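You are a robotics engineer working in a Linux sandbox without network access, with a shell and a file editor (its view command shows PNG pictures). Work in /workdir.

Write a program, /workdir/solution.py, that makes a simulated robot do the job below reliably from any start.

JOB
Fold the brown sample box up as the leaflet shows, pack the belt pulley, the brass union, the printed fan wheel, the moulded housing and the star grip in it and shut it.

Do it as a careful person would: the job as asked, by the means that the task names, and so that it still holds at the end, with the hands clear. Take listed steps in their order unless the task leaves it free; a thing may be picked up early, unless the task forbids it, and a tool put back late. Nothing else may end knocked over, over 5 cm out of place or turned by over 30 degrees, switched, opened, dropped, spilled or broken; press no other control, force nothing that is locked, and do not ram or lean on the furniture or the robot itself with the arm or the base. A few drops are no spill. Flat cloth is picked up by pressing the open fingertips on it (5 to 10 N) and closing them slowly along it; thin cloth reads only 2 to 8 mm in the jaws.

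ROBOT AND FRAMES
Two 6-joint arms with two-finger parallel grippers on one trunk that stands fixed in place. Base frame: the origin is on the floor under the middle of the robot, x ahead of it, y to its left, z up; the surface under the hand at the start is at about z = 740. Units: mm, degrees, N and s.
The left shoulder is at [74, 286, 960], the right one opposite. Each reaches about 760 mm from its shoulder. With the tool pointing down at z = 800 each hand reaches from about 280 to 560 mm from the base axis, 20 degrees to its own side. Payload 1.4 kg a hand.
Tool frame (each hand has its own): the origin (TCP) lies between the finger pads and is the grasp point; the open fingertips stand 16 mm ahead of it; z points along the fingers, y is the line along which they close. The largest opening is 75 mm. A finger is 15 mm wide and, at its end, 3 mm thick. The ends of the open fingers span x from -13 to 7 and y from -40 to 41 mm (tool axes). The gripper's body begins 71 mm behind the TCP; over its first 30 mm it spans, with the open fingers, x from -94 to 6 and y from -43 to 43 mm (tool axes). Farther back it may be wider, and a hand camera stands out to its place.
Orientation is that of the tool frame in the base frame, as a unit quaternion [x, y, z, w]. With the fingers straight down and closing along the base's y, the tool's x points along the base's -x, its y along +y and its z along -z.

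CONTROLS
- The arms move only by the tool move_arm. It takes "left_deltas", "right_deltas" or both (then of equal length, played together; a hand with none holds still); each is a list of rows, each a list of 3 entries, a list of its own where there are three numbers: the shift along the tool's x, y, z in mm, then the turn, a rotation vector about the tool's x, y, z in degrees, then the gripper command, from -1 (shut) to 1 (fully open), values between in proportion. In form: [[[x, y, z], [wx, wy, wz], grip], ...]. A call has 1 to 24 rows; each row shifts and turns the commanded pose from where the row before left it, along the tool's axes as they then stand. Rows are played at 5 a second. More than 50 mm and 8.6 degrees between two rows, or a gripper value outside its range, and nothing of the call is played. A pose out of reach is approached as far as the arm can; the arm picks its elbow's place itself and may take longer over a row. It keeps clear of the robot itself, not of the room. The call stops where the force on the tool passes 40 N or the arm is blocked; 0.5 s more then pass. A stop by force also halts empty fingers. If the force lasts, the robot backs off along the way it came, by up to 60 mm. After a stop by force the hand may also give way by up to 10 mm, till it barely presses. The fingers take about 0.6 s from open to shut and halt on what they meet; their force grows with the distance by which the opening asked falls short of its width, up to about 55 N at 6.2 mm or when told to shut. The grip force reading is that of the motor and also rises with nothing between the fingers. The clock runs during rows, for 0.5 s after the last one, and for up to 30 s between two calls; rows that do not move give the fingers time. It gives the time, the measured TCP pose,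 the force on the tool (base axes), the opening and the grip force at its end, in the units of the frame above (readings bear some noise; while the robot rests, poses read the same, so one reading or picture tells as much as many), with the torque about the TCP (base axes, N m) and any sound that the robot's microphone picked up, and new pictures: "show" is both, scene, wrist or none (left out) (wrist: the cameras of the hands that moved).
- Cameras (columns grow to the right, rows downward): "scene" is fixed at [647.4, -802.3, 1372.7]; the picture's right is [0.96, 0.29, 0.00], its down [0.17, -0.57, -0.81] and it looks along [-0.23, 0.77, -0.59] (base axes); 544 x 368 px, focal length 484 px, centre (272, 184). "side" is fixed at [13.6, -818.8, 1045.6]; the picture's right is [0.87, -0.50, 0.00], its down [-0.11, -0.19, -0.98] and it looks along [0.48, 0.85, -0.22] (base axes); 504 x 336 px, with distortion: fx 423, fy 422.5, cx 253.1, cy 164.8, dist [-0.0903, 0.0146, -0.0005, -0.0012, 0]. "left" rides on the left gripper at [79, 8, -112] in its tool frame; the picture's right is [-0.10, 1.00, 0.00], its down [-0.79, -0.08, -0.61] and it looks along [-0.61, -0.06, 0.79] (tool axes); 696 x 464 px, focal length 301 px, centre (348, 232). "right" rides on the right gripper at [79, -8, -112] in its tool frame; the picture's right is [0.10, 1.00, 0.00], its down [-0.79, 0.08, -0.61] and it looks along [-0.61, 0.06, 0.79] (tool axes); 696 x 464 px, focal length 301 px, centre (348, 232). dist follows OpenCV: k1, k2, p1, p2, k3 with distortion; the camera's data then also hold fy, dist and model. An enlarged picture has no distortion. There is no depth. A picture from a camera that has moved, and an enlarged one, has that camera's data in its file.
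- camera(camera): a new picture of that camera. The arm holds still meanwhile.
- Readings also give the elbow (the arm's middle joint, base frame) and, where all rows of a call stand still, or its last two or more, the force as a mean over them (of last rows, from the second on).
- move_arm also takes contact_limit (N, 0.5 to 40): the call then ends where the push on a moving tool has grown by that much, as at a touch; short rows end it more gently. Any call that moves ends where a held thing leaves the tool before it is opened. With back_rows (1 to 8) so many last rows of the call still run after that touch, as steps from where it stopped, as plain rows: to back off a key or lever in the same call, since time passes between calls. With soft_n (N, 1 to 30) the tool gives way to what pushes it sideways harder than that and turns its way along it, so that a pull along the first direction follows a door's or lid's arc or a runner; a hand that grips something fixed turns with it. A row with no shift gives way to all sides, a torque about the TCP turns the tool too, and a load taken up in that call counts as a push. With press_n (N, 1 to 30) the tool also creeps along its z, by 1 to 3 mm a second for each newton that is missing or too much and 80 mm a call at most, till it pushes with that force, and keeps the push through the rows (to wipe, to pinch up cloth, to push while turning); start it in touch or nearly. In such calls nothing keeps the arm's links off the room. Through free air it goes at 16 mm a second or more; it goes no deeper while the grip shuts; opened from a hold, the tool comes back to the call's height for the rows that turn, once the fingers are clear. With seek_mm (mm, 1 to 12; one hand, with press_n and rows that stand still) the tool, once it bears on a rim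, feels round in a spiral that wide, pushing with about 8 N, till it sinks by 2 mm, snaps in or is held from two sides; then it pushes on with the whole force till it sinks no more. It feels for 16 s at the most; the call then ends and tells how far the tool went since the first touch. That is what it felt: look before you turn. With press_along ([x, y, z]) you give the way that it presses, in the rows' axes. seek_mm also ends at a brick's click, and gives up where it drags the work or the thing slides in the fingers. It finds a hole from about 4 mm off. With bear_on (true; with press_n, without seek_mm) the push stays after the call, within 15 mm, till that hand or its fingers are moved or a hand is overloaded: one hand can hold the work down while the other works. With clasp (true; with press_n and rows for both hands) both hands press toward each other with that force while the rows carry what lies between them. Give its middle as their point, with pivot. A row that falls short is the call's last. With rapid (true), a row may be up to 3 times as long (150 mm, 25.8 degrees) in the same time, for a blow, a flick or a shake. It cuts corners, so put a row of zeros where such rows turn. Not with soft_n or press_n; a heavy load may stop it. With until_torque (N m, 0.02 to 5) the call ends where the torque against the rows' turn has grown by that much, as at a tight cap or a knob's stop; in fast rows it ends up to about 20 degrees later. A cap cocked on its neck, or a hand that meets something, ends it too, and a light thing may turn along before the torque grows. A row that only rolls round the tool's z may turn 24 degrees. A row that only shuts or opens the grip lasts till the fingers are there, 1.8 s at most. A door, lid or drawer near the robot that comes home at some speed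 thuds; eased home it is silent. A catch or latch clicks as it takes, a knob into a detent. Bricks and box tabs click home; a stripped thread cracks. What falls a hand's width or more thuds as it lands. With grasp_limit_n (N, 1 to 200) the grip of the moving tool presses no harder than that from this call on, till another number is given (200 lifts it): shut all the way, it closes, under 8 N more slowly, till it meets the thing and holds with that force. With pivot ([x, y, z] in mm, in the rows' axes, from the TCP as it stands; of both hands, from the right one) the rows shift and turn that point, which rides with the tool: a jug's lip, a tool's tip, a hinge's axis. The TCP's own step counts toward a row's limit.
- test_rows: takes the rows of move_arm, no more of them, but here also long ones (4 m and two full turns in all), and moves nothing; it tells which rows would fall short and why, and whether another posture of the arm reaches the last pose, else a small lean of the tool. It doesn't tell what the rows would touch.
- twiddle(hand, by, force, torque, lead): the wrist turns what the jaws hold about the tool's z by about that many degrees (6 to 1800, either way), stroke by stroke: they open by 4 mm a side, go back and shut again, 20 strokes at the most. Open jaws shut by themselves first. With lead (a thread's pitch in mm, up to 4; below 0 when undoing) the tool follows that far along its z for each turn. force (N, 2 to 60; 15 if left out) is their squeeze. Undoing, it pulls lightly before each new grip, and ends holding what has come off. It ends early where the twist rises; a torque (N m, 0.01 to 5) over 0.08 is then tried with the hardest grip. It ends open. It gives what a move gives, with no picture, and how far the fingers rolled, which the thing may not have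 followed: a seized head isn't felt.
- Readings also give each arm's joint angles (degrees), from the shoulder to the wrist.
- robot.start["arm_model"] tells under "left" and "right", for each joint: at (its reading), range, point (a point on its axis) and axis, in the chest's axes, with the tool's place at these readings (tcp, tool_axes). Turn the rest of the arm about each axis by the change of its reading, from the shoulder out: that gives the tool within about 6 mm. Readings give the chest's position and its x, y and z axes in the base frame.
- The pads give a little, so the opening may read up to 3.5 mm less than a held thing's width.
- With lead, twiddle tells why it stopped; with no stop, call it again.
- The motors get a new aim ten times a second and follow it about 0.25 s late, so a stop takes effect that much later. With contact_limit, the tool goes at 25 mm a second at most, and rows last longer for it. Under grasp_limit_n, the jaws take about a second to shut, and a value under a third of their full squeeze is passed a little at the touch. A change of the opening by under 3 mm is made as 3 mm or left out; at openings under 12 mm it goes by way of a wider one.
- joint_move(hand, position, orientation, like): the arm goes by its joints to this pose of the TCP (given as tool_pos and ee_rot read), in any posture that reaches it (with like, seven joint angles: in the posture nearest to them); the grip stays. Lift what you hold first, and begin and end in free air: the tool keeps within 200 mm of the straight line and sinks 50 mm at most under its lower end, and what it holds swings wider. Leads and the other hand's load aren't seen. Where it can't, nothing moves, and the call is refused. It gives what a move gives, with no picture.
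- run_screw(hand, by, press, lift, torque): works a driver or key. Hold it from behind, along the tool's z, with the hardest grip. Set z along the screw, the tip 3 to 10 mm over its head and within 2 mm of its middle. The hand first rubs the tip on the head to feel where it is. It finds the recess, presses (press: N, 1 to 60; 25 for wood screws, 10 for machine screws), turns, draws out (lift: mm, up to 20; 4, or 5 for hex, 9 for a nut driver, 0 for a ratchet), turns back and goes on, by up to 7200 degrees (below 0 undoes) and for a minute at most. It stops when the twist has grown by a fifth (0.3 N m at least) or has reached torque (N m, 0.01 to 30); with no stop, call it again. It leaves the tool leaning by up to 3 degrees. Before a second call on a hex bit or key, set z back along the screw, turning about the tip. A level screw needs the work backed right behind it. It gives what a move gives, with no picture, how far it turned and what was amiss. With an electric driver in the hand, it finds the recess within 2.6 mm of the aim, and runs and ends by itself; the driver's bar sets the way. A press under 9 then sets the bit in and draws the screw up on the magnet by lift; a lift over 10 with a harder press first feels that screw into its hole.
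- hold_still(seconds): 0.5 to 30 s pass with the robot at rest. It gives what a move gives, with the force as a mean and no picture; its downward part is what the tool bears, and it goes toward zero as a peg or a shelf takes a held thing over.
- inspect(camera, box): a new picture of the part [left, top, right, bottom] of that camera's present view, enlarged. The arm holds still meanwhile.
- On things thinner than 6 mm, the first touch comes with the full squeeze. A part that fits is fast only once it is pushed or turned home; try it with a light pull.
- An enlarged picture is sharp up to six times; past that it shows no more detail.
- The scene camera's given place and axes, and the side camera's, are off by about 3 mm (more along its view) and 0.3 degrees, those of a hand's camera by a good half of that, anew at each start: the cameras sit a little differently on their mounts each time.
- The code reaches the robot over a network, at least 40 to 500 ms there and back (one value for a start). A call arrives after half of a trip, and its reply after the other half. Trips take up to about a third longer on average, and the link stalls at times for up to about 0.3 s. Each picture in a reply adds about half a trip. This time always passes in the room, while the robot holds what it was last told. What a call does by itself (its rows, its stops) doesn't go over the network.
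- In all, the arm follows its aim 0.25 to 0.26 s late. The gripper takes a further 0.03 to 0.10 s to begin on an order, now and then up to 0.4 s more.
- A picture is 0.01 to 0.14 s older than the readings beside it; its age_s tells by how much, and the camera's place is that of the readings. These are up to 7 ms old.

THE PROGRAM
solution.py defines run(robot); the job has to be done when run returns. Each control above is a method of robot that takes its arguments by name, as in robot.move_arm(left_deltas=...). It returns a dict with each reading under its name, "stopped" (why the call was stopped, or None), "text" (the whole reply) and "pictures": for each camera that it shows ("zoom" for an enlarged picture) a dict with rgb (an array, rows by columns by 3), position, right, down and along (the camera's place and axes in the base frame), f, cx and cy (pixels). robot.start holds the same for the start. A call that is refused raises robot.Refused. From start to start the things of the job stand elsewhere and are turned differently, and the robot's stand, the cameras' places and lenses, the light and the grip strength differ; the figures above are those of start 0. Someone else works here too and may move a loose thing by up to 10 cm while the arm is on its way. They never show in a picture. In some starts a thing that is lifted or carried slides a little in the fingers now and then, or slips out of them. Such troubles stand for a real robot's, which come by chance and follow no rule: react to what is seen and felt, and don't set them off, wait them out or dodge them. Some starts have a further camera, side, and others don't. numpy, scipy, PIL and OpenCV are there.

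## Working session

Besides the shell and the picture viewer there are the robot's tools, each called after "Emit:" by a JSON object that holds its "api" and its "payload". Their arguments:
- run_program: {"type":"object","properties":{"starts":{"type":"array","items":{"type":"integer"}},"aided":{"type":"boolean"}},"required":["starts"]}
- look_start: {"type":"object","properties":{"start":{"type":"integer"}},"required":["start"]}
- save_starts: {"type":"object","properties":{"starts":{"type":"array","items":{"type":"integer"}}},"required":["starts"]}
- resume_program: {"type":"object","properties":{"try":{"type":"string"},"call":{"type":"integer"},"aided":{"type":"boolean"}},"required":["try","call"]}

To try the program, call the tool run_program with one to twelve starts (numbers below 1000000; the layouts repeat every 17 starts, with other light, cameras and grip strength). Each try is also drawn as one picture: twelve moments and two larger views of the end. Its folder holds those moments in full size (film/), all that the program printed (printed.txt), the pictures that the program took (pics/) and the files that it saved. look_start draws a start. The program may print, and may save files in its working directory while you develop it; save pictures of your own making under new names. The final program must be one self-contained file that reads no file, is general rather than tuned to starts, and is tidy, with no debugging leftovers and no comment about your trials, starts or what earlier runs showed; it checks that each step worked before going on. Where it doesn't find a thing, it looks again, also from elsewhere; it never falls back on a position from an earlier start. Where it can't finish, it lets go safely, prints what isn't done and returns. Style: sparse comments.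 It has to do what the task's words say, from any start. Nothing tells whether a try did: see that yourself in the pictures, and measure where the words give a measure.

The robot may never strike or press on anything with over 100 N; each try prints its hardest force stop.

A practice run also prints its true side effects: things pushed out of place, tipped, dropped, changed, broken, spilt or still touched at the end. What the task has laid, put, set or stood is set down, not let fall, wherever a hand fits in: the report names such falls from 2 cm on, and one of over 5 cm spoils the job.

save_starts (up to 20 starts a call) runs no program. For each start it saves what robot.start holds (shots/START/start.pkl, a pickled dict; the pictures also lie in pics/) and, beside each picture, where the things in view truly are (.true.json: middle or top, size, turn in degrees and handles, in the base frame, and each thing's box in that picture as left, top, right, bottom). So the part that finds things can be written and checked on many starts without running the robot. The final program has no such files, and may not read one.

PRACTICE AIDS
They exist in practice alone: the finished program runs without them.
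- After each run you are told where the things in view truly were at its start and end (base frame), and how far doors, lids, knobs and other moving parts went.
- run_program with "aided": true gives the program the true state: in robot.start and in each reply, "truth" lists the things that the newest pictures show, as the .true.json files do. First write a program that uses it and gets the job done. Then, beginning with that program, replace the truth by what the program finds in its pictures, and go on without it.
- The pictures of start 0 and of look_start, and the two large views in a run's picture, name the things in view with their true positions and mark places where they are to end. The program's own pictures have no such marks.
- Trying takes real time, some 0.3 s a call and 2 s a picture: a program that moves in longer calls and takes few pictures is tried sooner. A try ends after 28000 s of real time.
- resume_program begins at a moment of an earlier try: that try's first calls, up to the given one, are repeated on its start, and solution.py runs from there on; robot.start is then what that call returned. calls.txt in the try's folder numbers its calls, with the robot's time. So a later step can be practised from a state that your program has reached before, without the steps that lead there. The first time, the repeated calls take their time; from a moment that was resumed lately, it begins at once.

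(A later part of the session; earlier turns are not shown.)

```bash
cd /workdir && wc -l src/*.py dev/* 2>/dev/null; cat src/a_geom.py src/b_model.py
```

```text
  162 src/a_geom.py
   72 src/b_model.py
  201 src/c_see.py
  110 src/d_move.py
  418 src/f_job.py
   13 dev/b
   94 dev/base.py
   21 dev/e1.py
   21 dev/e2.py
   32 dev/e3.py
   52 dev/e4.py
   46 dev/e5.py
   43 dev/e6.py
   25 dev/fake.py
    2 dev/lg
    2 dev/mk.sh
   17 dev/p1.py
   21 dev/p2.py
   12 dev/p3.py
   30 dev/quick.py
   19 dev/r1.py
   49 dev/rig.py
   11 dev/sheet.py
   14 dev/t1.py
   62 dev/x.py
   82 dev/y.py
 1631 total
"""Folds the mailer box, packs the five parts and shuts the lid."""
import cv2
import numpy as np
from scipy.spatial.distance import cdist
from scipy.spatial.transform import Rotation

A = np.array
SIGN = {'left': 1, 'right': -1}
OTHER = {'left': 'right', 'right': 'left'}
X, Y, Z = np.eye(3)


class Failed(Exception):
    pass


def pose(R=None, p=(0, 0, 0)):
    M = np.eye(4)
    if R is not None:
        M[:3, :3] = R
    M[:3, 3] = p
    return M


def unit(v):
    return A(v, float) / np.linalg.norm(v)


def rot(axis, deg):
    x, y, z = unit(axis)
    K = A([[0, -z, y], [z, 0, -x], [-y, x, 0]])
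    return np.eye(3) + sin(deg) * K + (1 - cos(deg)) * K @ K


def sin(deg):
    return np.sin(np.radians(deg))


def cos(deg):
    return np.cos(np.radians(deg))


def inv(M):
    return pose(M[:3, :3].T, -M[:3, :3].T @ M[:3, 3])


def at(M, P):
    return A(P, float) @ M[:3, :3].T + M[:3, 3]


def turn_of(M):
    return Rotation.from_matrix(M[:3, :3]).as_rotvec(degrees=True)


def twist(d):
    return pose(Rotation.from_rotvec(d[3:6], degrees=True).as_matrix(), d[:3])


def about(axis, deg, p):
    R = rot(axis, deg)
    return pose(R, p - R @ A(p, float))


def blend(M0, M1, t, pt):
    R = M0[:3, :3] @ Rotation.from_rotvec(turn_of(inv(M0) @ M1) * t, degrees=True).as_matrix()
    return pose(R, at(M0, pt) * (1 - t) + at(M1, pt) * t - R @ pt)


def lean(azimuth, dip):
    return A([cos(azimuth) * cos(dip), sin(azimuth) * cos(dip), -sin(dip)])


TIP = A([0, 0, 16.])


def hand(p, z, x, pt=TIP):
    """Tool pose with its point pt at p, the fingers along z and the camera toward x."""
    z = unit(z)
    x = unit(x - z * np.dot(x, z))
    R = np.stack([x, np.cross(z, x), z], 1)
    return pose(R, p - R @ A(pt, float))


def finger_points(width=0):
    """Points on the long edges of both fingers."""
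    z = np.arange(16, -56, -1.)
    back, thick = (np.interp(-z, [-16, -13, 12, 32, 52], v) for v in ([-4, -9, -33, -52, -98], [2, 2.5, 6, 14, 22]))
    front = np.interp(-z, [-16, -13], [3, 5])
    return np.vstack([np.c_[x, s * (width / 2 + y), z] for x in (back, front) for y in (0 * z, thick) for s in (1, -1)])


HULL = A([(x, y, z) for x in np.linspace(-94, 6, 8) for y in np.linspace(-43, 43, 7) for z in (-68, -86)]
         + [(30 * cos(a) - 44, 30 * sin(a), z) for a in range(0, 360, 30) for z in range(-100, -200, -15)]
         + [(x, y, z) for x in (70, 96) for y in (-18, 0, 18) for z in (-135, -109)]
         + [(x, 0, -122) for x in range(-10, 80, 15)]
         + [(x, y, z) for x, z in ((-52, -32), (-75, -42), (-98, -52), (5, -40)) for y in (-16, 16)])


# ---------------------------------------------------------------- arm

STIFF = np.radians([80, 80, 80, 10, 10, 10])
FRICTION = A([.1, .35, .22, .22, .26, .2])
FLEX = A([0, .034, .067, .45, .7, 0])
MASSES = [(0, [0, 0, 0]), (1.4, [0, 0, 132]), (1, [-50, 0, 125]), (.45, [0, 0, 50]), (.4, [0, 0, 20]), (.75, [3, 0, 70])]


def chain(k, q):
    s = SIGN[k]
    axes = [-s * Z, Y, Y, Y, -s * X, -s * Z]
    steps = [(60, 300 * s, 960), (20, 0, 0), (0, 0, 264), (-60, 0, 245), (0, 0, 74), (0, 0, 0)]
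    M, joints = np.eye(4), []
    for axis, step, a in zip(axes, steps, q - A([0, 0, 0, 0, 90, 0])):
        M = M @ pose(rot(axis, a), step)
        joints.append((M[:3, :3] @ axis, M))
    return joints, M @ pose(None, (44, 0, 166.3))


def fk(k, q):
    return chain(k, q)[1]


def ik(k, M):
    """Joint angles and the reach to spare."""
    s = SIGN[k]
    z, x = M[:3, 2], M[:3, 0]
    W = at(M, [-44, 0, -166.3]) - [60, 300 * s, 960]
    az = np.arctan2(W[1], W[0])
    r = A([np.cos(az), np.sin(az), 0])
    pitch = np.arctan2(z @ r, z[2]) % (2 * np.pi)
    side = np.arcsin(np.clip(z @ np.cross(Z, r), -1, 1))
    a, b = np.hypot(W[0], W[1]) - 20 - 74 * np.sin(pitch), W[2] - 74 * np.cos(pitch)
    d = np.hypot(a, b)
    e = np.arccos(np.clip((d * d - 264 ** 2 - 252.2 ** 2) / (2 * 264 * 252.2), -1, 1))
    q2 = np.arctan2(a, b) - np.arctan2(252.2 * np.sin(e), 264 + 252.2 * np.cos(e))
    x0 = r * np.cos(pitch) - Z * np.sin(pitch)
    roll = np.arctan2(np.cross(x0, x) @ z, x0 @ x)
    q = np.degrees([-s * az, q2, e, pitch - q2 - e, s * side, -s * roll])
    return q + [0, 0, 13.76, -13.76, 90, 0], 516.2 - d


def room(k, M):
    """How far a pose lies inside the arm's limits, roughly in degrees."""
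    q, spare = ik(k, M)
    return min(spare / 2, 88 - abs(q[3]), q[4] - 2, 178 - q[4], 118 - abs(q[5]))


def gap(left, right):
    """The distance between the two grippers and wrists."""
    points = []
    for k, M in zip(SIGN, (left, right)):
        wrist = chain(k, ik(k, M)[0])[0][3][1]
        points.append(np.vstack([at(M, HULL), at(wrist, [[-65, 0, 75], [-5, 0, 30], [0, 0, -3]])]))
    radius = np.r_[np.full(len(HULL), 4), 38, 48, 52]
    return (cdist(*points) - radius - radius[:, None]).min()


def sag(k, q):
    joints = chain(k, q)[0]
    loads = [(m, at(M, c)) for (m, c), (_, M) in zip(MASSES, joints)]
    torque = [sum(m * (p - M[:3, 3]) for m, p in loads[i:]) @ np.cross(axis, Z) * .00981
              for i, (axis, M) in enumerate(joints)]
    return FLEX * torque


# ---------------------------------------------------------------- box
# Box frame: x from the front wall to the lid, y to the left, origin under the middle of the floor.

def mirrored(half):
    return half + [(u, -v) for u, v in half[::-1]]


def panels():
    """name: (parent, outline when flat); the outline's closing edge is the crease."""
    P = {'floor': (None, mirrored([(-69, 91.3), (69, 91.3)])),
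         'front': ('floor', mirrored([(-69, 92.7), (-114.5, 92.7)])),
         'top': ('front', mirrored([(-114.5, 88.8), (-121.3, 88.8)])),
         'inner': ('top', mirrored([(-121.3, 89.1), (-163.9, 85.7), (-163.9, 67.5), (-166.9, 65.5),
                                    (-166.9, 34), (-163.9, 32)])),
         'back': ('floor', mirrored([(69, 92.4), (114.5, 92.4)])),
         'lid': ('back', mirrored([(114.5, 87.5), (242, 87.5)])),
         'tuck': ('lid', mirrored([(242, 82.9), (280.4, 71.4)]))}
    half = {'side': ('floor', [(-66.3, 91.3), (-66.3, 136.9), (66.3, 136.9), (66.3, 91.3)]),
            'front ear': ('side', [(-66.3, 94.4), (-124.3, 94.4), (-124.3, 124.9), (-104, 134.9), (-66.3, 134.9)]),
            'back ear': ('side', [(66.3, 94.4), (119.3, 94.4), (119.3, 124.8), (100, 134.9), (66.3, 134.9)]),
            'wing': ('lid', [(121.3, 86), (123, 94.5), (127.5, 101.5), (135, 108.7), (147, 116.8), (162, 124.4),
                             (223, 124.4), (237.3, 86)])}
    for k, s in SIGN.items():
        for name, (parent, points) in half.items():
            P[f'{k} {name}'] = (f'{k} side' if parent == 'side' else parent, [(u, s * v) for u, v in points])
    return {n: (parent, A([(u, v, HALF_CARD) for u, v in points])) for n, (parent, points) in P.items()}


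HALF_CARD = 1.4
PANELS = panels()
FLAPS = list(PANELS)[1:]
CREASES = {}
for _name in FLAPS:
    _rim = PANELS[_name][1]
    _axis = unit(_rim[-1] - _rim[0])
    CREASES[_name] = (_axis * np.sign(np.cross(_axis, _rim.mean(0) - _rim[0])[2]), _rim[0])


def folded(angles):
    """Each panel's move away from its flat place."""
    F = {'floor': np.eye(4)}
    for n in FLAPS:
        F[n] = F[PANELS[n][0]] @ about(CREASES[n][0], angles[n], CREASES[n][1])
    return F


def flap_frame(name, angles):
    """Origin in the middle of the crease, x toward the free edge, z the way it folds."""
    axis, rim = CREASES[name][0], PANELS[name][1]
    return folded(angles)[name] @ pose(np.stack([np.cross(Z, axis), -axis, Z], 1), (rim[0] + rim[-1]) / 2)


def rim_points():
    rows = []
    for i, name in enumerate(FLAPS):
        rim = PANELS[name][1]
        spin = np.sign(np.cross(rim, np.roll(rim, -1, 0))[:, 2].sum())
        for j, (a, b) in enumerate(zip(rim, np.roll(rim, -1, 0))):
            crease = j == len(rim) - 1
            shared = any(PANELS[c][0] == name and abs(np.cross(CREASES[c][0], [a, b] - CREASES[c][1])).max() < 2
                         for c in FLAPS)
            length = np.linalg.norm(b - a)
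            if length > 8 and not shared:
                d = (b - a) / length
                rows += [(a + d * t, d, spin * np.cross(d, Z), i, crease)
                         for t in np.linspace(2.5, length - 2.5, max(2, int(length / 4)))]
    return [A(column) for column in zip(*rows)]


RIM, RIM_ALONG, RIM_OUT, RIM_FLAP, RIM_CREASE = rim_points()
```

```bash
cd /workdir && cat src/d_move.py src/f_job.py
```

```text
# ---------------------------------------------------------------- moving

class Way:
    """A true tool pose to pass, with the push (at the tool point pt) and the twist to be exerted there."""

    def __init__(self, M, width=None, push=(0, 0, 0), pt=TIP, torque=(0, 0, 0), speed=30, swing=False):
        self.M, self.width, self.speed, self.swing = M, width, speed, swing
        self.push, self.pt, self.torque = A(push, float), A(pt, float), A(torque, float)

    def but(self, **changes):
        return Way(**{**vars(self), **changes})

    def moved(self, D, **changes):
        return self.but(M=D @ self.M, **changes)

    def shifted(self, d, **changes):
        return self.moved(pose(None, d), **changes)

    def seen_from(self, B):
        return self.moved(B, push=B[:3, :3] @ self.push, torque=B[:3, :3] @ self.torque)

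    def load(self, k, q):
        joints, M = chain(k, q)
        p = at(M, self.pt)
        return A([axis @ (np.cross(p - J[:3, 3], self.push) / 1000 + self.torque) for axis, J in joints])


class Hands:
    def __init__(self, robot, world):
        self.robot, self.world, self.reply = robot, world, robot.start
        self.sent = {k: self.reading(k) for k in SIGN}
        self.width = {k: self.reply[k + '_width'] for k in SIGN}
        self.drift = {k: np.zeros(6) for k in SIGN}
        self.aim = {k: ik(k, self.sent[k])[0] for k in SIGN}
        self.load = {k: np.zeros(6) for k in SIGN}
        self.clicks = 0

    def reading(self, k):
        return pose(Rotation.from_quat(self.reply[k + '_ee_rot']).as_matrix(), self.reply[k + '_tool_pos'])

    def joints(self, k):
        q = ik(k, self.reading(k))[0]
        return q + sag(k, q) + .08 * (q - ik(k, self.sent[k])[0]) - [.1 * self.drift[k][0], 0, 0, 0, 0, 0]

    def where(self, k):
        return self.world.tool(k, self.joints(k))

    def bearing(self, k):
        """The force that the hand exerts."""
        return -A(self.reply[k + '_ft_force'])

    def view(self, k):
        pic = self.reply['pictures'].get(k) or self.robot.camera(camera=k)['pictures'][k]
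        return View(k, pic, self.reading(k), self.joints(k))

    def leg(self, k, way):
        """The way from the present aim as a function of 0..1, and the rows it needs."""
        q0, q1, load0 = self.aim[k], self.world.joints(k, way.M), self.load[k]
        M0, M1, load1 = fk(k, q0), fk(k, q1), way.load(k, q1)

        def point(t):
            q = q0 + (q1 - q0) * t if way.swing else ik(k, blend(M0, M1, t, way.pt))[0]
            return q, load0 + (load1 - load0) * t
        marks = [fk(k, q + load / STIFF) for q, load in map(point, np.linspace(0, 1, 7))]
        steps = [inv(a) @ b for a, b in zip(marks, marks[1:])]
        need = 6 * max(max(np.linalg.norm(D[:3, 3]) / way.speed,
                           np.linalg.norm(turn_of(D)) / min(7.2, 1.5 + way.speed / 3)) for D in steps)
        return point, max(1, int(np.ceil(need)))

    def move(self, plan, rest=0, look=False, **options):
        """plan: for each hand a list of ways, played leg by leg together. False if the arm was stopped."""
        plan = {k: ways if isinstance(ways, list) else [ways] for k, ways in plan.items()}
        rows = {k: [] for k in plan}
        for i in range(max(map(len, plan.values()))):
            ways = {k: ways[min(i, len(ways) - 1)] for k, ways in plan.items()}
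            legs = {k: self.leg(k, way) for k, way in ways.items()}
            n = max(need for _, need in legs.values())
            for k, way in ways.items():
                self.width[k] = self.width[k] if way.width is None else way.width
                for j in range(n):
                    q, self.load[k] = legs[k][0]((j + 1) / n)
                    self.drift[k] = np.clip(self.drift[k] + (q - self.aim[k]) / .3, -1, 1)
                    self.aim[k] = q
                    rows[k].append((fk(k, q + 1.08 * self.load[k] / STIFF + FRICTION * self.drift[k]), self.width[k]))
        return self.play({k: r + r[-1:] * (3 if look else rest) for k, r in rows.items()}, look, **options)

    def play(self, rows, look, **options):
        total = max(map(len, rows.values()))
        for i in range(0, total, 24):
            call = dict(options)
            for k in rows:
                call[k + '_deltas'] = []
                for M, width in rows[k][i:i + 24]:
                    D = inv(self.sent[k]) @ M
                    d = np.r_[D[:3, 3], turn_of(D)]
                    d /= max(1, np.linalg.norm(d[:3]) / 49, np.linalg.norm(d[3:]) / 8.5)
                    self.sent[k] = self.sent[k] @ twist(d)
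                    call[k + '_deltas'].append([d[:3].tolist(), d[3:].tolist(), float(np.clip(width / 37.5 - 1, -1, 1))])
            if look and i + 24 >= total:
                call['show'] = 'wrist'
            self.reply = self.robot.move_arm(**call)
            self.clicks += str(self.reply.get('heard')).count('click')
            if self.reply['stopped']:
                for k in rows:
                    self.sent[k], self.load[k] = self.reading(k), np.zeros(6)
                    self.aim[k] = ik(k, self.sent[k])[0]
                return False
        return True


# ---------------------------------------------------------------- the job

def touching(R, F, r, s, length, half=200, apart=0, width=0):
    """The pose, and the tool point, at which the fingers touch the outside of the flap F with their tip at (r, s)."""
    points = finger_points(width)
    M = pose(R, at(F, [r, s, 0]) - R @ TIP)
    P = at(inv(F) @ M, points)
    i = np.argmax(np.where((P[:, 0] < length) & (abs(P[:, 1]) < half), P[:, 2], -np.inf))
    return pose(None, -F[:3, 2] * (P[i, 2] + HALF_CARD + apart)) @ M, points[i]


def facing(z, x):
    return hand((0, 0, 0), z, x)[:3, :3]


def inward(k, dip):
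    """Fingers pointing from that hand's side toward the middle, the camera toward the robot."""
    return facing(lean(-90 * SIGN[k], dip), -X)


def tip_at(R, p, width=0, push=(0, 0, 0), pt=TIP, **more):
    return Way(pose(R, p - R @ pt), width, push, pt, **more)


class Job:
    def __init__(self, robot):
        self.robot = robot
        self.world = World(740)
        self.world.place(robot.B)  #D
        self.hands = Hands(robot, self.world)
        self.parts = {n: A(t['centre'], float) for n, t in robot.things.items() if 'box' not in n and 'centre' in t}  #D

    def go(self, plan, frame=None, **options):
        B = self.world.box() if frame is None else frame
        plan = {k: [w.seen_from(B) for w in (ways if isinstance(ways, list) else [ways])] for k, ways in plan.items()}
        audit(self, plan)  #D
        if not self.hands.move(plan, **options):
            raise Failed('the arm was stopped')
        if options.get('look'):
            for k in plan:
                self.look(k)

    def travel(self, plan, ceiling=75, frame=None, **options):
        """Takes the hands over the box, and round each other, to these ways."""
        B = self.world.box() if frame is None else frame
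        starts = {k: self.hands.where(k) for k in SIGN}
        ends = {k: plan[k].seen_from(B) if k in plan else Way(starts[k]) for k in SIGN}

        def between(k, t, out):
            q = ik(k, starts[k])[0] * (1 - t) + ik(k, ends[k].M)[0] * t
            p = at(starts[k], TIP) * (1 - t) + at(ends[k].M, TIP) * t
            if k in plan:
                p = A([p[0], p[1] + SIGN[k] * out * sin(180 * t), max(p[2], B[2, 3] + ceiling)])
            return tip_at(fk(k, q)[:3, :3], p, ends[k].width if t else None, speed=40)
        for out in range(0, 151, 30):
            gaps = [gap(*(between(k, t, out).M for k in SIGN)) for t in np.linspace(0, 1, 13)]
            if min(gaps[1:-1]) > min(35, gaps[0], gaps[-1]) - 1:
                break
        self.go({k: [between(k, t, out) for t in (0, .25, .5, .75, 1)] + [ends[k]] for k in plan}, np.eye(4), **options)

    def look(self, k):
        view = self.hands.view(k)
        before = spy_look(self, view)  #D
        if self.hands.reply[k + '_width'] > 74:
            self.world.fit_mount(view)
        good = self.world.update(view)
        spy_looked(self, view, before, good)  #D
        return good

    def here(self, k):
        return Way(inv(self.world.box()) @ self.hands.where(k))

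    def flap(self, name, angle):
        return flap_frame(name, {**self.world.angles(), name: angle})

    def survey(self, stations):
        frame = pose(None, self.world.box()[:3, 3])
        for p, z, x in stations:
            self.go({k: Way(hand(A(p) * [1, s, 1], z * [1, s, 1], A(x) * [1, s, 1]), 75, swing=True, speed=40)
                     for k, s in SIGN.items()}, frame, look=True)

    def calibrate(self):
        self.survey([([-60, 150, 170], lean(-20, 85), [-1, .3, 0]), ([-20, 150, 110], lean(-80, 60), [0, 1, 0]),
                     ([-30, 130, 130], lean(0, 70), [0, 1, 0]), ([0, 110, 90], lean(-60, 70), [0, -1, 0])])

    def straighten(self):
        B = self.world.box()
        ys = A([p[1] for p in self.parts.values()])
        left, right = ys[ys > B[1, 3]].min(), ys[ys < B[1, 3]].max()
        middle = (left + right) / 2
        goal = pose(None, (380, np.clip(0, min(right + 210, middle), max(left - 210, middle)), B[2, 3]))
        u = np.clip(370 - B[0, 3], -50, 50)
        spots = {k: A([u, 110 * s, 2.8]) for k, s in SIGN.items()}

        def ways(frame, up=0, press=0, drag=0, **more):
            slide = {k: unit(at(goal, p) - at(B, p) + 1e-6) for k, p in spots.items()}
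            return {k: tip_at(inward(k, 65), at(frame, p) + Z * up, 0, slide[k] * drag - Z * press, **more) for k, p in spots.items()}

        def legs(*steps):
            return {k: [step[k] for step in steps] for k in SIGN}
        self.go(legs(ways(B, 35, swing=True), ways(B, speed=10), ways(B, 0, 6, speed=10)), np.eye(4))
        self.go(legs(*[ways(blend(B, goal, t, np.zeros(3)), 0, 6, 1.8, speed=10) for t in (.02, .25, .5, .75, 1)],
                     ways(goal, 0, 6), ways(goal, speed=10), ways(goal, 40)), np.eye(4))
        self.world.place(goal)
        self.world.loosen(15, 5)
        self.survey([([0, 130, 110], lean(-75, 70), [-1, 0, 0]), ([-30, 150, 90], lean(-60, 80), [-.3, 1, 0])])
        rep(self, 'straight')  #D

    def hold(self, k, u, v, push=(0, 0, -15), dip=52, R=None):
        """Ways that put a fingertip on flat card and press it to the table."""
        R, p = inward(k, dip) if R is None else R, A([u, v, 4.4])
        return [tip_at(R, p + Z * 55), tip_at(R, p, speed=10), tip_at(R, p, push=push, speed=10)]

    def let_up(self, k, rise=45):
        way = self.here(k)
        return [way.but(speed=8), way.shifted(Z * 12, speed=5), way.shifted(Z * rise)]

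    def tip_by_edge(self, k):
        """Lifts the blank by the friction of one pad on its edge, till the far side wall keeps a bend."""
        o, s = OTHER[k], SIGN[k]
        R = inward(k, 83)
        pad = A([0, 35 * np.sign(R[1, 1] * s), 16])
        crease = A([30, -s * 91.3, HALF_CARD])

        def edge(angle, out=0, up=0, press=0, down=0, **more):
            T = rot(X, s * angle)
            lift = (.2 + 1.3 * min(angle / 12, 1)) * (press > 0) - down
            return tip_at(R, crease + T @ [0, s * (228.2 + out), up - HALF_CARD], 70, T @ [0, -s * press, lift], pad, **more)
        hold = self.hold(o, 30, -s * 116, (0, 2 * s, -15))
        self.travel({o: hold[0], k: edge(0, 8, 30)}, look=True)
        self.go({o: hold[1:], k: [edge(0, 5, 6, speed=10), edge(0, 5, down=2, speed=5)]})
        self.go({k: edge(0, press=5.5, down=2, speed=6)}, rest=1)
        rep(self, 'in', k, pad)  #D
        self.go({k: [edge(0, press=5.5, speed=4), edge(3, press=5.5, speed=4), edge(12, press=5.5, speed=8), edge(22, press=5.5, speed=8), edge(32, press=5.5, speed=8)]})
        rep(self, 'top', k, pad, [f'{o} side', f'{o} wing'], zoom=([0, 0, 50], 330))  #D
        self.go({k: [edge(22, press=4, speed=10), edge(13, press=4, down=1.3, speed=10), edge(12, speed=8), edge(12, 12, speed=8)]})
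        self.go({o: self.let_up(o), k: edge(12, 20, 20)})
        self.world.loosen(4, 2)
        self.world.expect(f'{o} side', 12, 5)
        self.world.expect(f'{o} wing', 8, 5)
        rep(self, 'set', names=[f'{o} side', f'{o} wing'])  #D

    def sweep_side(self, k, top=150):
        o, s, name = OTHER[k], SIGN[k], f'{k} side'

        def under(angle, gap=0, force=4, **more):
            dip = np.interp(angle, [15, 90, 150], [55, 78, 88])
            F = self.flap(name, angle)
            M, pt = touching(inward(k, dip), F, np.interp(angle, [15, 60], [41, 36]), 0, 45.6, apart=gap)
            slant = max(0, dip - 4 - angle)
            push = rot(X, s * slant) @ F[:3, 2] * force / cos(slant)
            return Way(pose(None, Z * max(0, 2 - at(M, TIP)[2])) @ M, 0, push, pt, **more)
        hold = self.hold(o, 0, -s * 15, (0, s * 1.5, -16))
        self.travel({o: hold[0], k: tip_at(inward(k, 55), [0, s * 150, 40])}, look=True)
        start = self.world.angle(name)
        self.go({o: hold[1:], k: [tip_at(inward(k, 55), [0, s * 144, 10], speed=10), tip_at(inward(k, 55), [0, s * 144, 2], push=-Z, speed=6)]})
        self.go({k: under(start, force=0, speed=5).but(push=-Z)}, rest=1)
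        rep(self, 'under', k, names=[name], zoom=([0, s * 130, 10], 90))  #D
        self.go({k: [under(a, speed=6) for a in np.linspace(start + 4, 60, 5)]})
        rep(self, 'a60', k, names=[name])  #D
        self.go({k: [under(a, force=3.5, speed=8) for a in np.linspace(75, top, 7)]}, rest=2)
        rep(self, f'a{top}', k, names=[name], zoom=([0, s * 70, 10], 150))  #D
        self.go({k: [under(a, force=0, speed=15) for a in (130, 110, 90, 70)] + [under(70, 5, 0).shifted(Z * 50)]})
        self.go({o: self.let_up(o)})
        self.world.loosen(3, 2)
        self.world.expect(name, 75, 4)
        rep(self, 'rest', names=[name])  #D

    def tip_by_wall(self, k, name, hold, top=34, u=20, rake=15):
        """Lifts the box by a side wall till the flap that the other hand holds down keeps a bend."""
        o, wall = OTHER[k], f'{k} side'
        axis, point = CREASES[name]

        def grip(angle=0, width=0, out=0, force=0, **more):
            F = self.flap(wall, self.world.angle(wall))
            M = hand(at(F, [22 + out, 0, 0]) + X * u, X * sin(rake) - F[:3, 0] * cos(rake), -X)
            D = about(axis, -angle, point)
            lever = at(D @ M, TIP) - point
            lift = np.cross(lever, axis)
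            return Way(D @ M, width, lift * force * 260 / (lift @ lift), **more)
        self.travel({o: hold[0], k: grip(0, 40, 50)}, look=True)
        self.go({o: hold[1:], k: [grip(0, 40, speed=12), grip(0, 40)]})
        self.go({k: grip()}, rest=2)
        self.go({k: [grip(a * top, force=1, speed=8) for a in (.35, .7, 1)]})
        rep(self, 'top', k, names=[name, wall], zoom=([0, 0, 50], 330))  #D
        self.go({k: grip(.55 * top, speed=8)})
        self.go({o: self.let_up(o)})
        self.go({k: [grip(0, speed=8), grip(0), grip(0, 40), grip(0, 40), grip(0, 40, 55)]})
        self.world.loosen(4, 2)
        self.world.expect(name, .55 * (top - 12), 4)
        rep(self, 'set', names=[name, wall])  #D

    def turn_ear(self, k, end):
        name = f'{k} {end} ear'
        first, top, rest = (30, 114, 58) if end == 'front' else (0, 138, 73)

        def grip(angle, width=0, out=0, **more):
            F = self.flap(name, angle)
            up = F[:3, 1] * np.sign(F[2, 1])
            return Way(hand(at(F, [42, 0, 0]) + up * (out - 4), -up, -F[:3, 0]), width, **more)
        self.travel({k: grip(first, 60, 50)})
        self.go({k: [grip(first, 60, speed=12), grip(first)]}, rest=1)
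        rep(self, f'{end} ear', k, names=[name, f'{k} side'])  #D
        self.go({k: [grip(a, speed=14) for a in np.linspace(first, top, 6)[1:]]}, rest=1)
        rep(self, 'top', k, names=[name, f'{k} side'], zoom=([0, SIGN[k] * 70, 20], 200))  #D
        self.go({k: [grip(a, speed=15) for a in np.linspace(top, rest, 4)[1:]] + [grip(rest, 24), grip(rest, 24), grip(rest, 24, 50)]})
        self.world.expect(name, rest, 5)
        rep(self, 'rest', names=[name, f'{k} side'])  #D

    def fold_ears(self, k):
        o, s = OTHER[k], SIGN[k]
        hold = self.hold(o, -20, -s * 25, (0, 0, -10), 60)
        self.travel({o: hold[0], k: tip_at(inward(k, 75), [-10, s * 120, 90], 75)}, look=True)
        self.go({o: hold[1:]})
        for end in ('front', 'back'):
            self.turn_ear(k, end)
        self.go({o: self.let_up(o, 70)})

    def tip_front(self):
        self.tip_by_wall('left', 'front', self.hold('right', -106, -22, (1, 0, -15), R=facing(lean(50, 68), -Y)), 55, 5, -10)

    def roll_front(self):
        k, o = 'left', 'right'
        R = facing(lean(-90, 81), Y)

        def rear(u, z, push=(0, 0), width=0, **more):
            """The finger on the box's side, with its tip at u, z."""
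            return tip_at(R, A([u, 50, z]), width, [push[0], 0, push[1]], A([0, width / 2 * np.sign(R[0, 1]), 16]), **more)

        def edge(a, force=1.8, gap=0, **more):
            push = A([cos(8), sin(8)]) * force / sin(a + 8)
            return rear(-73.5 - gap - 98 * cos(a), 98 * sin(a) - np.interp(a, [40, 90], [12, 22]), push, **more)

        def over(b):
            n = A([cos(b), -sin(b)])
            u, z = A([-69, 46.9]) + 33 * A([sin(b), cos(b)]) - 2 * n
            return rear(u, z, 6 * n + [.8, 0], max(0, min(u + 80, b)), speed=6)

        def hook(a, force=0, clear=0, **more):
            width = np.interp(a, [40, 70], [75, 30])
            return tip_at(R, A([-69.5 - clear - 95 * cos(a), np.interp(a, [30, 70], [20, 45]), 95 * sin(a) - 9]), width, A([cos(15), 0, sin(15)]) * force / sin(a + 15),
                          A([0, -width / 2 * np.sign(R[0, 1]), 16]), **more)

        def side(angle, width=0, out=0, push=(0, 0, 0), **more):
            F = self.flap('right side', angle)
            return Way(hand(at(F, [14 + out, 0, 0]) + X * 18, -F[:3, 0], -X), width, push, **more)
        lean_out = self.world.angle('right side')
        hold = [side(lean_out, 30, 60), side(lean_out, 30, speed=12), side(lean_out), side(lean_out), side(lean_out, push=[-1, 0, -12])]
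        self.travel({o: hold[0], k: rear(-85, 110, width=75)}, look=True)
        start = self.world.angle('front')
        self.go({o: hold[1:], k: [hook(start, 0, 7).shifted(Z * 30)]})
        rep(self, 'held', o, names=['front', 'right side', 'right front ear'])  #D
        self.go({k: hook(start, 0, 7, speed=12)})
        self.go({k: [hook(start, 1.5, speed=5)] + [hook(a, 1.9, speed=8) for a in np.linspace(start + 8, 82, 6)]})
        rep(self, 'hooked', k, names=['front', 'top'])  #D
        self.go({k: [hook(60, speed=15), hook(40, speed=15), hook(40, 0, 5).shifted(Z * 25), edge(40, 0, 8).shifted(Z * 25)]}, rest=1)
        rep(self, 'let go', k, names=['front', 'top'])  #D
        self.go({k: [edge(40, 0, 8, speed=12), edge(40, 1, speed=5)] + [edge(a, speed=8) for a in np.linspace(50, 90, 5)]})
        self.go({o: side(90, push=[-1, 0, -12], speed=8)})
        names = ['front', 'top', 'inner', 'left front ear', 'left side', 'right front ear', 'right side']  #D
        rep(self, 'up', k, names=names)  #D
        for b in (30, 60, 90):
            self.go({k: [over(b - 15), over(b)]})
            rep(self, f'b{b}', k, names=names, zoom=([-60, 0, 40], 220))  #D
        self.go({k: [rear(-38, 38, [.5, -7], 40, speed=5), rear(-39, 28, [0, -6], 34, speed=5)]})
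        rep(self, 'z28', k, names=names, zoom=([-60, 0, 40], 220))  #D
        self.go({k: rear(-41, 14, [0, -4], 30, speed=5)})
        rep(self, 'z14', k, names=names, zoom=([-60, 0, 40], 220))  #D
        self.go({k: [rear(-71 + w, 14, [0, -2], w, speed=3) for w in (20, 10)] + [tip_at(R, A([-65.6, 50, 14]))]}, rest=2)
        rep(self, 'shut', k, names=names, zoom=([-60, 0, 40], 220))  #D
        self.go({k: [tip_at(R, A([-65.6, 50, z]), 40) for z in (14, 14, 14, 70)]})
        self.go({o: [side(90), side(90, 30), side(90, 30), side(90, 30, 60)]})
        for name, angle in (('front', 89.6), ('top', 78), ('inner', 101)):
            self.world.expect(name, angle, 1)
        for name in ('left side', 'right side', 'left front ear', 'right front ear'):
            self.world.expect(name, 89.3, .7)
        self.world.loosen(6, 4)

    def overlook(self, *hands, u=0):
        self.travel({k: tip_at(facing(lean(-90 * SIGN[k], 78), [-1, .6 * SIGN[k], 0]), [u + 25, 105 * SIGN[k], 100], 75)
                     for k in hands or SIGN}, look=True)

    def seat_tabs(self):
        self.overlook()
        k, R = 'left', inward('left', 72)
        for v in (5, 45, -25):
            spot = A([-65.5, v, 51])
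            self.travel({k: tip_at(R, spot + Z * 12), 'right': tip_at(inward('right', 75), [20, -150, 100], 75)})
            self.go({k: [tip_at(R, spot, push=-Z * f, speed=6) for f in (0, 8, 20)]}, rest=2)
            rep(self, 'seat', k, names=['front', 'top', 'inner'])  #D
            self.go({k: [tip_at(R, spot, speed=8), tip_at(R, spot + Z * 12, speed=6), tip_at(R, spot + Z * 30)]})
            if self.hands.clicks >= 2:
                break
        self.world.expect('top', 85, 2)
        self.world.expect('inner', 94, 2)

    def clasp(self, k, width=0, out=0, push=(0, 0, 0), **more):
        """A grip on the double front wall, the hand leaning out to its side."""
        R = facing(lean(-90 * SIGN[k], 48), Y * SIGN[k])
        return tip_at(R, A([-65.6, 54 * SIGN[k], 28 + out]), width, push, **more)

    def take_hold(self, k, others={}):
        self.travel({k: self.clasp(k, 40, 42), **others})
        self.go({k: [self.clasp(k, 40, speed=15), self.clasp(k), self.clasp(k), self.clasp(k, push=(0, 0, -10))]})

    def let_go(self, k):
        self.go({k: [self.clasp(k), self.clasp(k, 36), self.clasp(k, 36), self.clasp(k, 36, 45)]})

    def squeeze_ear(self, k):
        """Folds a back ear flat against its side wall, so that it springs back to square."""
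        s, name = SIGN[k], f'{k} back ear'

        def jaws(u, inner, outer=99, z=24, drag=0, **more):
            return tip_at(inward(k, 90), [u + 5, s * (inner + outer) / 2, z], outer - inner, (-drag, 0, 0), **more)
        self.travel({k: jaws(98, 55, z=65)})
        self.go({k: [jaws(98, 55, speed=15), jaws(66, 55, drag=.5, speed=8), jaws(42, 56, 96, drag=1, speed=8),
                     jaws(32, 66, 93, drag=1, speed=5), jaws(30, 82.7, 92.7, drag=.5)]}, rest=2)
        rep(self, 'ear flat', k, names=[name], zoom=([50, s * 70, 20], 160))  #D
        self.go({k: [jaws(32, 66, 95), jaws(45, 55, speed=10), jaws(76, 55, speed=10), jaws(76, 55, z=70)]})
        self.world.expect(name, 90, 2)
        rep(self, 'ear rest', k, names=[name])  #D

    def square_ears(self):
        self.take_hold('right', {'left': tip_at(inward('left', 80), [30, 125, 95], 75)})
        B = self.world.box()
        goal = pose(None, (335, *B[1:3, 3]))
        self.go({'right': [self.clasp('right'), self.clasp('right', speed=12).moved(inv(B) @ goal)]}, rest=1)
        self.world.place(goal)
        self.world.loosen(3, 2)
        self.overlook('left', u=20)
        self.go({'right': self.clasp('right', push=(0, 0, -10))})
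        self.squeeze_ear('left')
        self.let_go('right')
        self.take_hold('left', {'right': tip_at(inward('right', 80), [30, -125, 95], 75)})
        self.overlook('right', u=20)
        self.squeeze_ear('right')

    def raise_back(self):
        k, o = 'right', 'left'
        self.overlook(k, u=60)
        R = facing(lean(55, 38), lean(145, 0))

        def behind(back, lid=0, force=0, gap=0, tilt=0, r=14, **more):
            F = about(Y, -tilt, [-70, 0, 0]) @ flap_frame('right wing', {**self.world.angles(), 'back': back, 'lid': lid, 'right wing': 0})
            M, pt = touching(R, F, r, 0, 38.4, apart=gap)
            return Way(M, 0, F[:3, 2] * force, pt, **more)
        under = behind(0, gap=14, tilt=14)
        self.travel({k: under.shifted([-10, -45, 30])})
        self.go({o: self.clasp(o, speed=6).moved(about(Y, -14, [-70, 0, 0]))})
        self.go({k: [under.shifted([-10, -45, 5], speed=12), under.but(speed=12)]})
        rep(self, 'under', k, names=['back', 'lid'], zoom=([120, 0, 40], 300))  #D
        self.go({o: [self.clasp(o, speed=6), self.clasp(o, push=(1, 0, -10))], k: behind(25, force=1.3, speed=8)})
        self.go({k: [behind(a, 7, 1.4, speed=12) for a in (40, 55, 70, 82, 90)]})
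        rep(self, 'back up', k, names=['back', 'lid', 'right back ear', 'left back ear'], zoom=([80, 0, 80], 300))  #D
        self.go({k: [behind(90, a, 2.4, speed=8) for a in (20, 36)]}, rest=1)
        rep(self, 'lid over', k, names=['back', 'lid', 'right wing'], zoom=([80, 0, 80], 300))  #D
        self.go({k: [behind(75, 25, speed=15), behind(48, 14, speed=15), behind(48, 14, gap=10), behind(48, 14, gap=10).shifted([0, -45, 20])]})
        self.world.expect('back', 48, 4)
        self.world.expect('lid', 14, 5)
        rep(self, 'rest', k, names=['back', 'lid', 'right wing'], zoom=([120, 0, 90], 220))  #D

    def on_flap(self, name, angle, r, s, rake, lift=0):
        """The tool with its pads along a flap, coming from the free edge and by rake from the end where s grows."""
        F = self.flap(name, angle)
        end = F[:3, 1] * np.sign(F[:3, 1] @ [0, .1, 1])
        return hand(at(F, [r, 0, lift]) + end * s, -F[:3, 0] * cos(rake) - end * sin(rake), -end)

    def turn_flap(self, k, name, s, rake, first, top, rest):
        def grip(angle, width=0, r=18, lift=0, **more):
            return Way(self.on_flap(name, angle, r, s, rake, lift), width, **more)
        centre = -30 * sin(first)
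        self.travel({k: grip(first, 60, 60, centre)}, ceiling=110)
        self.go({k: [grip(first, 60, 18, centre, speed=12), grip(first, 30, 18, centre / 2), grip(first)]}, rest=2)
        rep(self, 'pinched', k, names=[name, 'back', 'lid'], zoom=([120, 0, 90], 260))  #D
        self.go({k: [grip(a, speed=20) for a in np.linspace(first, top, 5)[1:]]}, rest=1)
        rep(self, 'turned', k, names=[name, 'back', 'lid'], zoom=([120, 0, 90], 260))  #D
        self.go({k: [grip(a, speed=20) for a in np.linspace(top, rest, 4)[1:]] + [grip(rest, 30), grip(rest, 30), grip(rest, 30, 60)]})
        self.world.expect(name, rest, 5)
        rep(self, 'rest', k, names=[name, 'back', 'lid'], zoom=([120, 0, 90], 220))  #D

    def fold_wing(self, k):
        o, s, name = OTHER[k], SIGN[k], f'{k} wing'
        self.overlook(k, u=90)
        self.turn_flap(k, name, 12, 15, 30, 120, 63)

        def jaws(r, upper=19, lower=-13, force=0, **more):
            return Way(self.on_flap(name, 10, r, 0, 25, (upper + lower) / 2), upper - lower, (0, -s * force, 0), **more)
        self.go({k: [Way(self.on_flap(name, 35, 62, 6, 20, 3), 32), jaws(45)]})
        self.go({o: self.clasp(o, push=(0, s * 2, -12)), k: [jaws(17, speed=10), jaws(8, force=1.5, speed=5), jaws(-4, force=4.5, speed=5)]})
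        rep(self, 'hem a', k, names=[name, 'back', 'lid'], zoom=([120, 0, 90], 220))  #D
        self.go({k: [jaws(-12, 19, -3, 4.5, speed=4), jaws(-24, 17, -1.4, 4, speed=4)]})
        rep(self, 'hem b', k, names=[name, 'back', 'lid'], zoom=([120, 0, 90], 220))  #D
        self.go({k: jaws(-24, 11, -1.4, 3)}, rest=2)
        rep(self, 'hem c', k, names=[name, 'back', 'lid'], zoom=([120, 0, 90], 220))  #D
        self.go({o: self.clasp(o, push=(0, 0, -10)), k: [jaws(-20, 20, -5, 1), jaws(-8, 24, -8, speed=8), jaws(12, 24, -8, speed=10), jaws(45, 24, -8)]})
        self.world.expect(name, 88, 4)
        rep(self, 'hem rest', k, names=[name, 'back', 'lid'], zoom=([120, 0, 90], 220))  #D

    def change_hold(self):
        self.let_go('left')
        self.take_hold('right', {'left': tip_at(inward('left', 78), [60, 140, 100], 75)})

    def fold_tuck(self):
        self.overlook('left', u=90)
        self.turn_flap('left', 'tuck', 40, 45, 30, 105, 55)
        self.let_go('right')

    def steps(self):
        return [('calibrate', self.calibrate), ('straighten', self.straighten),
                ('tip left', lambda: self.tip_by_edge('right')), ('left side', lambda: self.sweep_side('left')),
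                ('tip right', lambda: self.tip_by_wall('left', 'right side', self.hold('right', 20, -116))),
                ('right side', lambda: self.sweep_side('right')),
                ('left ears', lambda: self.fold_ears('left')), ('right ears', lambda: self.fold_ears('right')),
                ('tip front', self.tip_front), ('front', self.roll_front), ('tabs', self.seat_tabs),
                ('back ears', self.square_ears), ('back', self.raise_back), ('right wing', lambda: self.fold_wing('right')),
                ('change', self.change_hold), ('left wing', lambda: self.fold_wing('left')), ('tuck', self.fold_tuck)]
```

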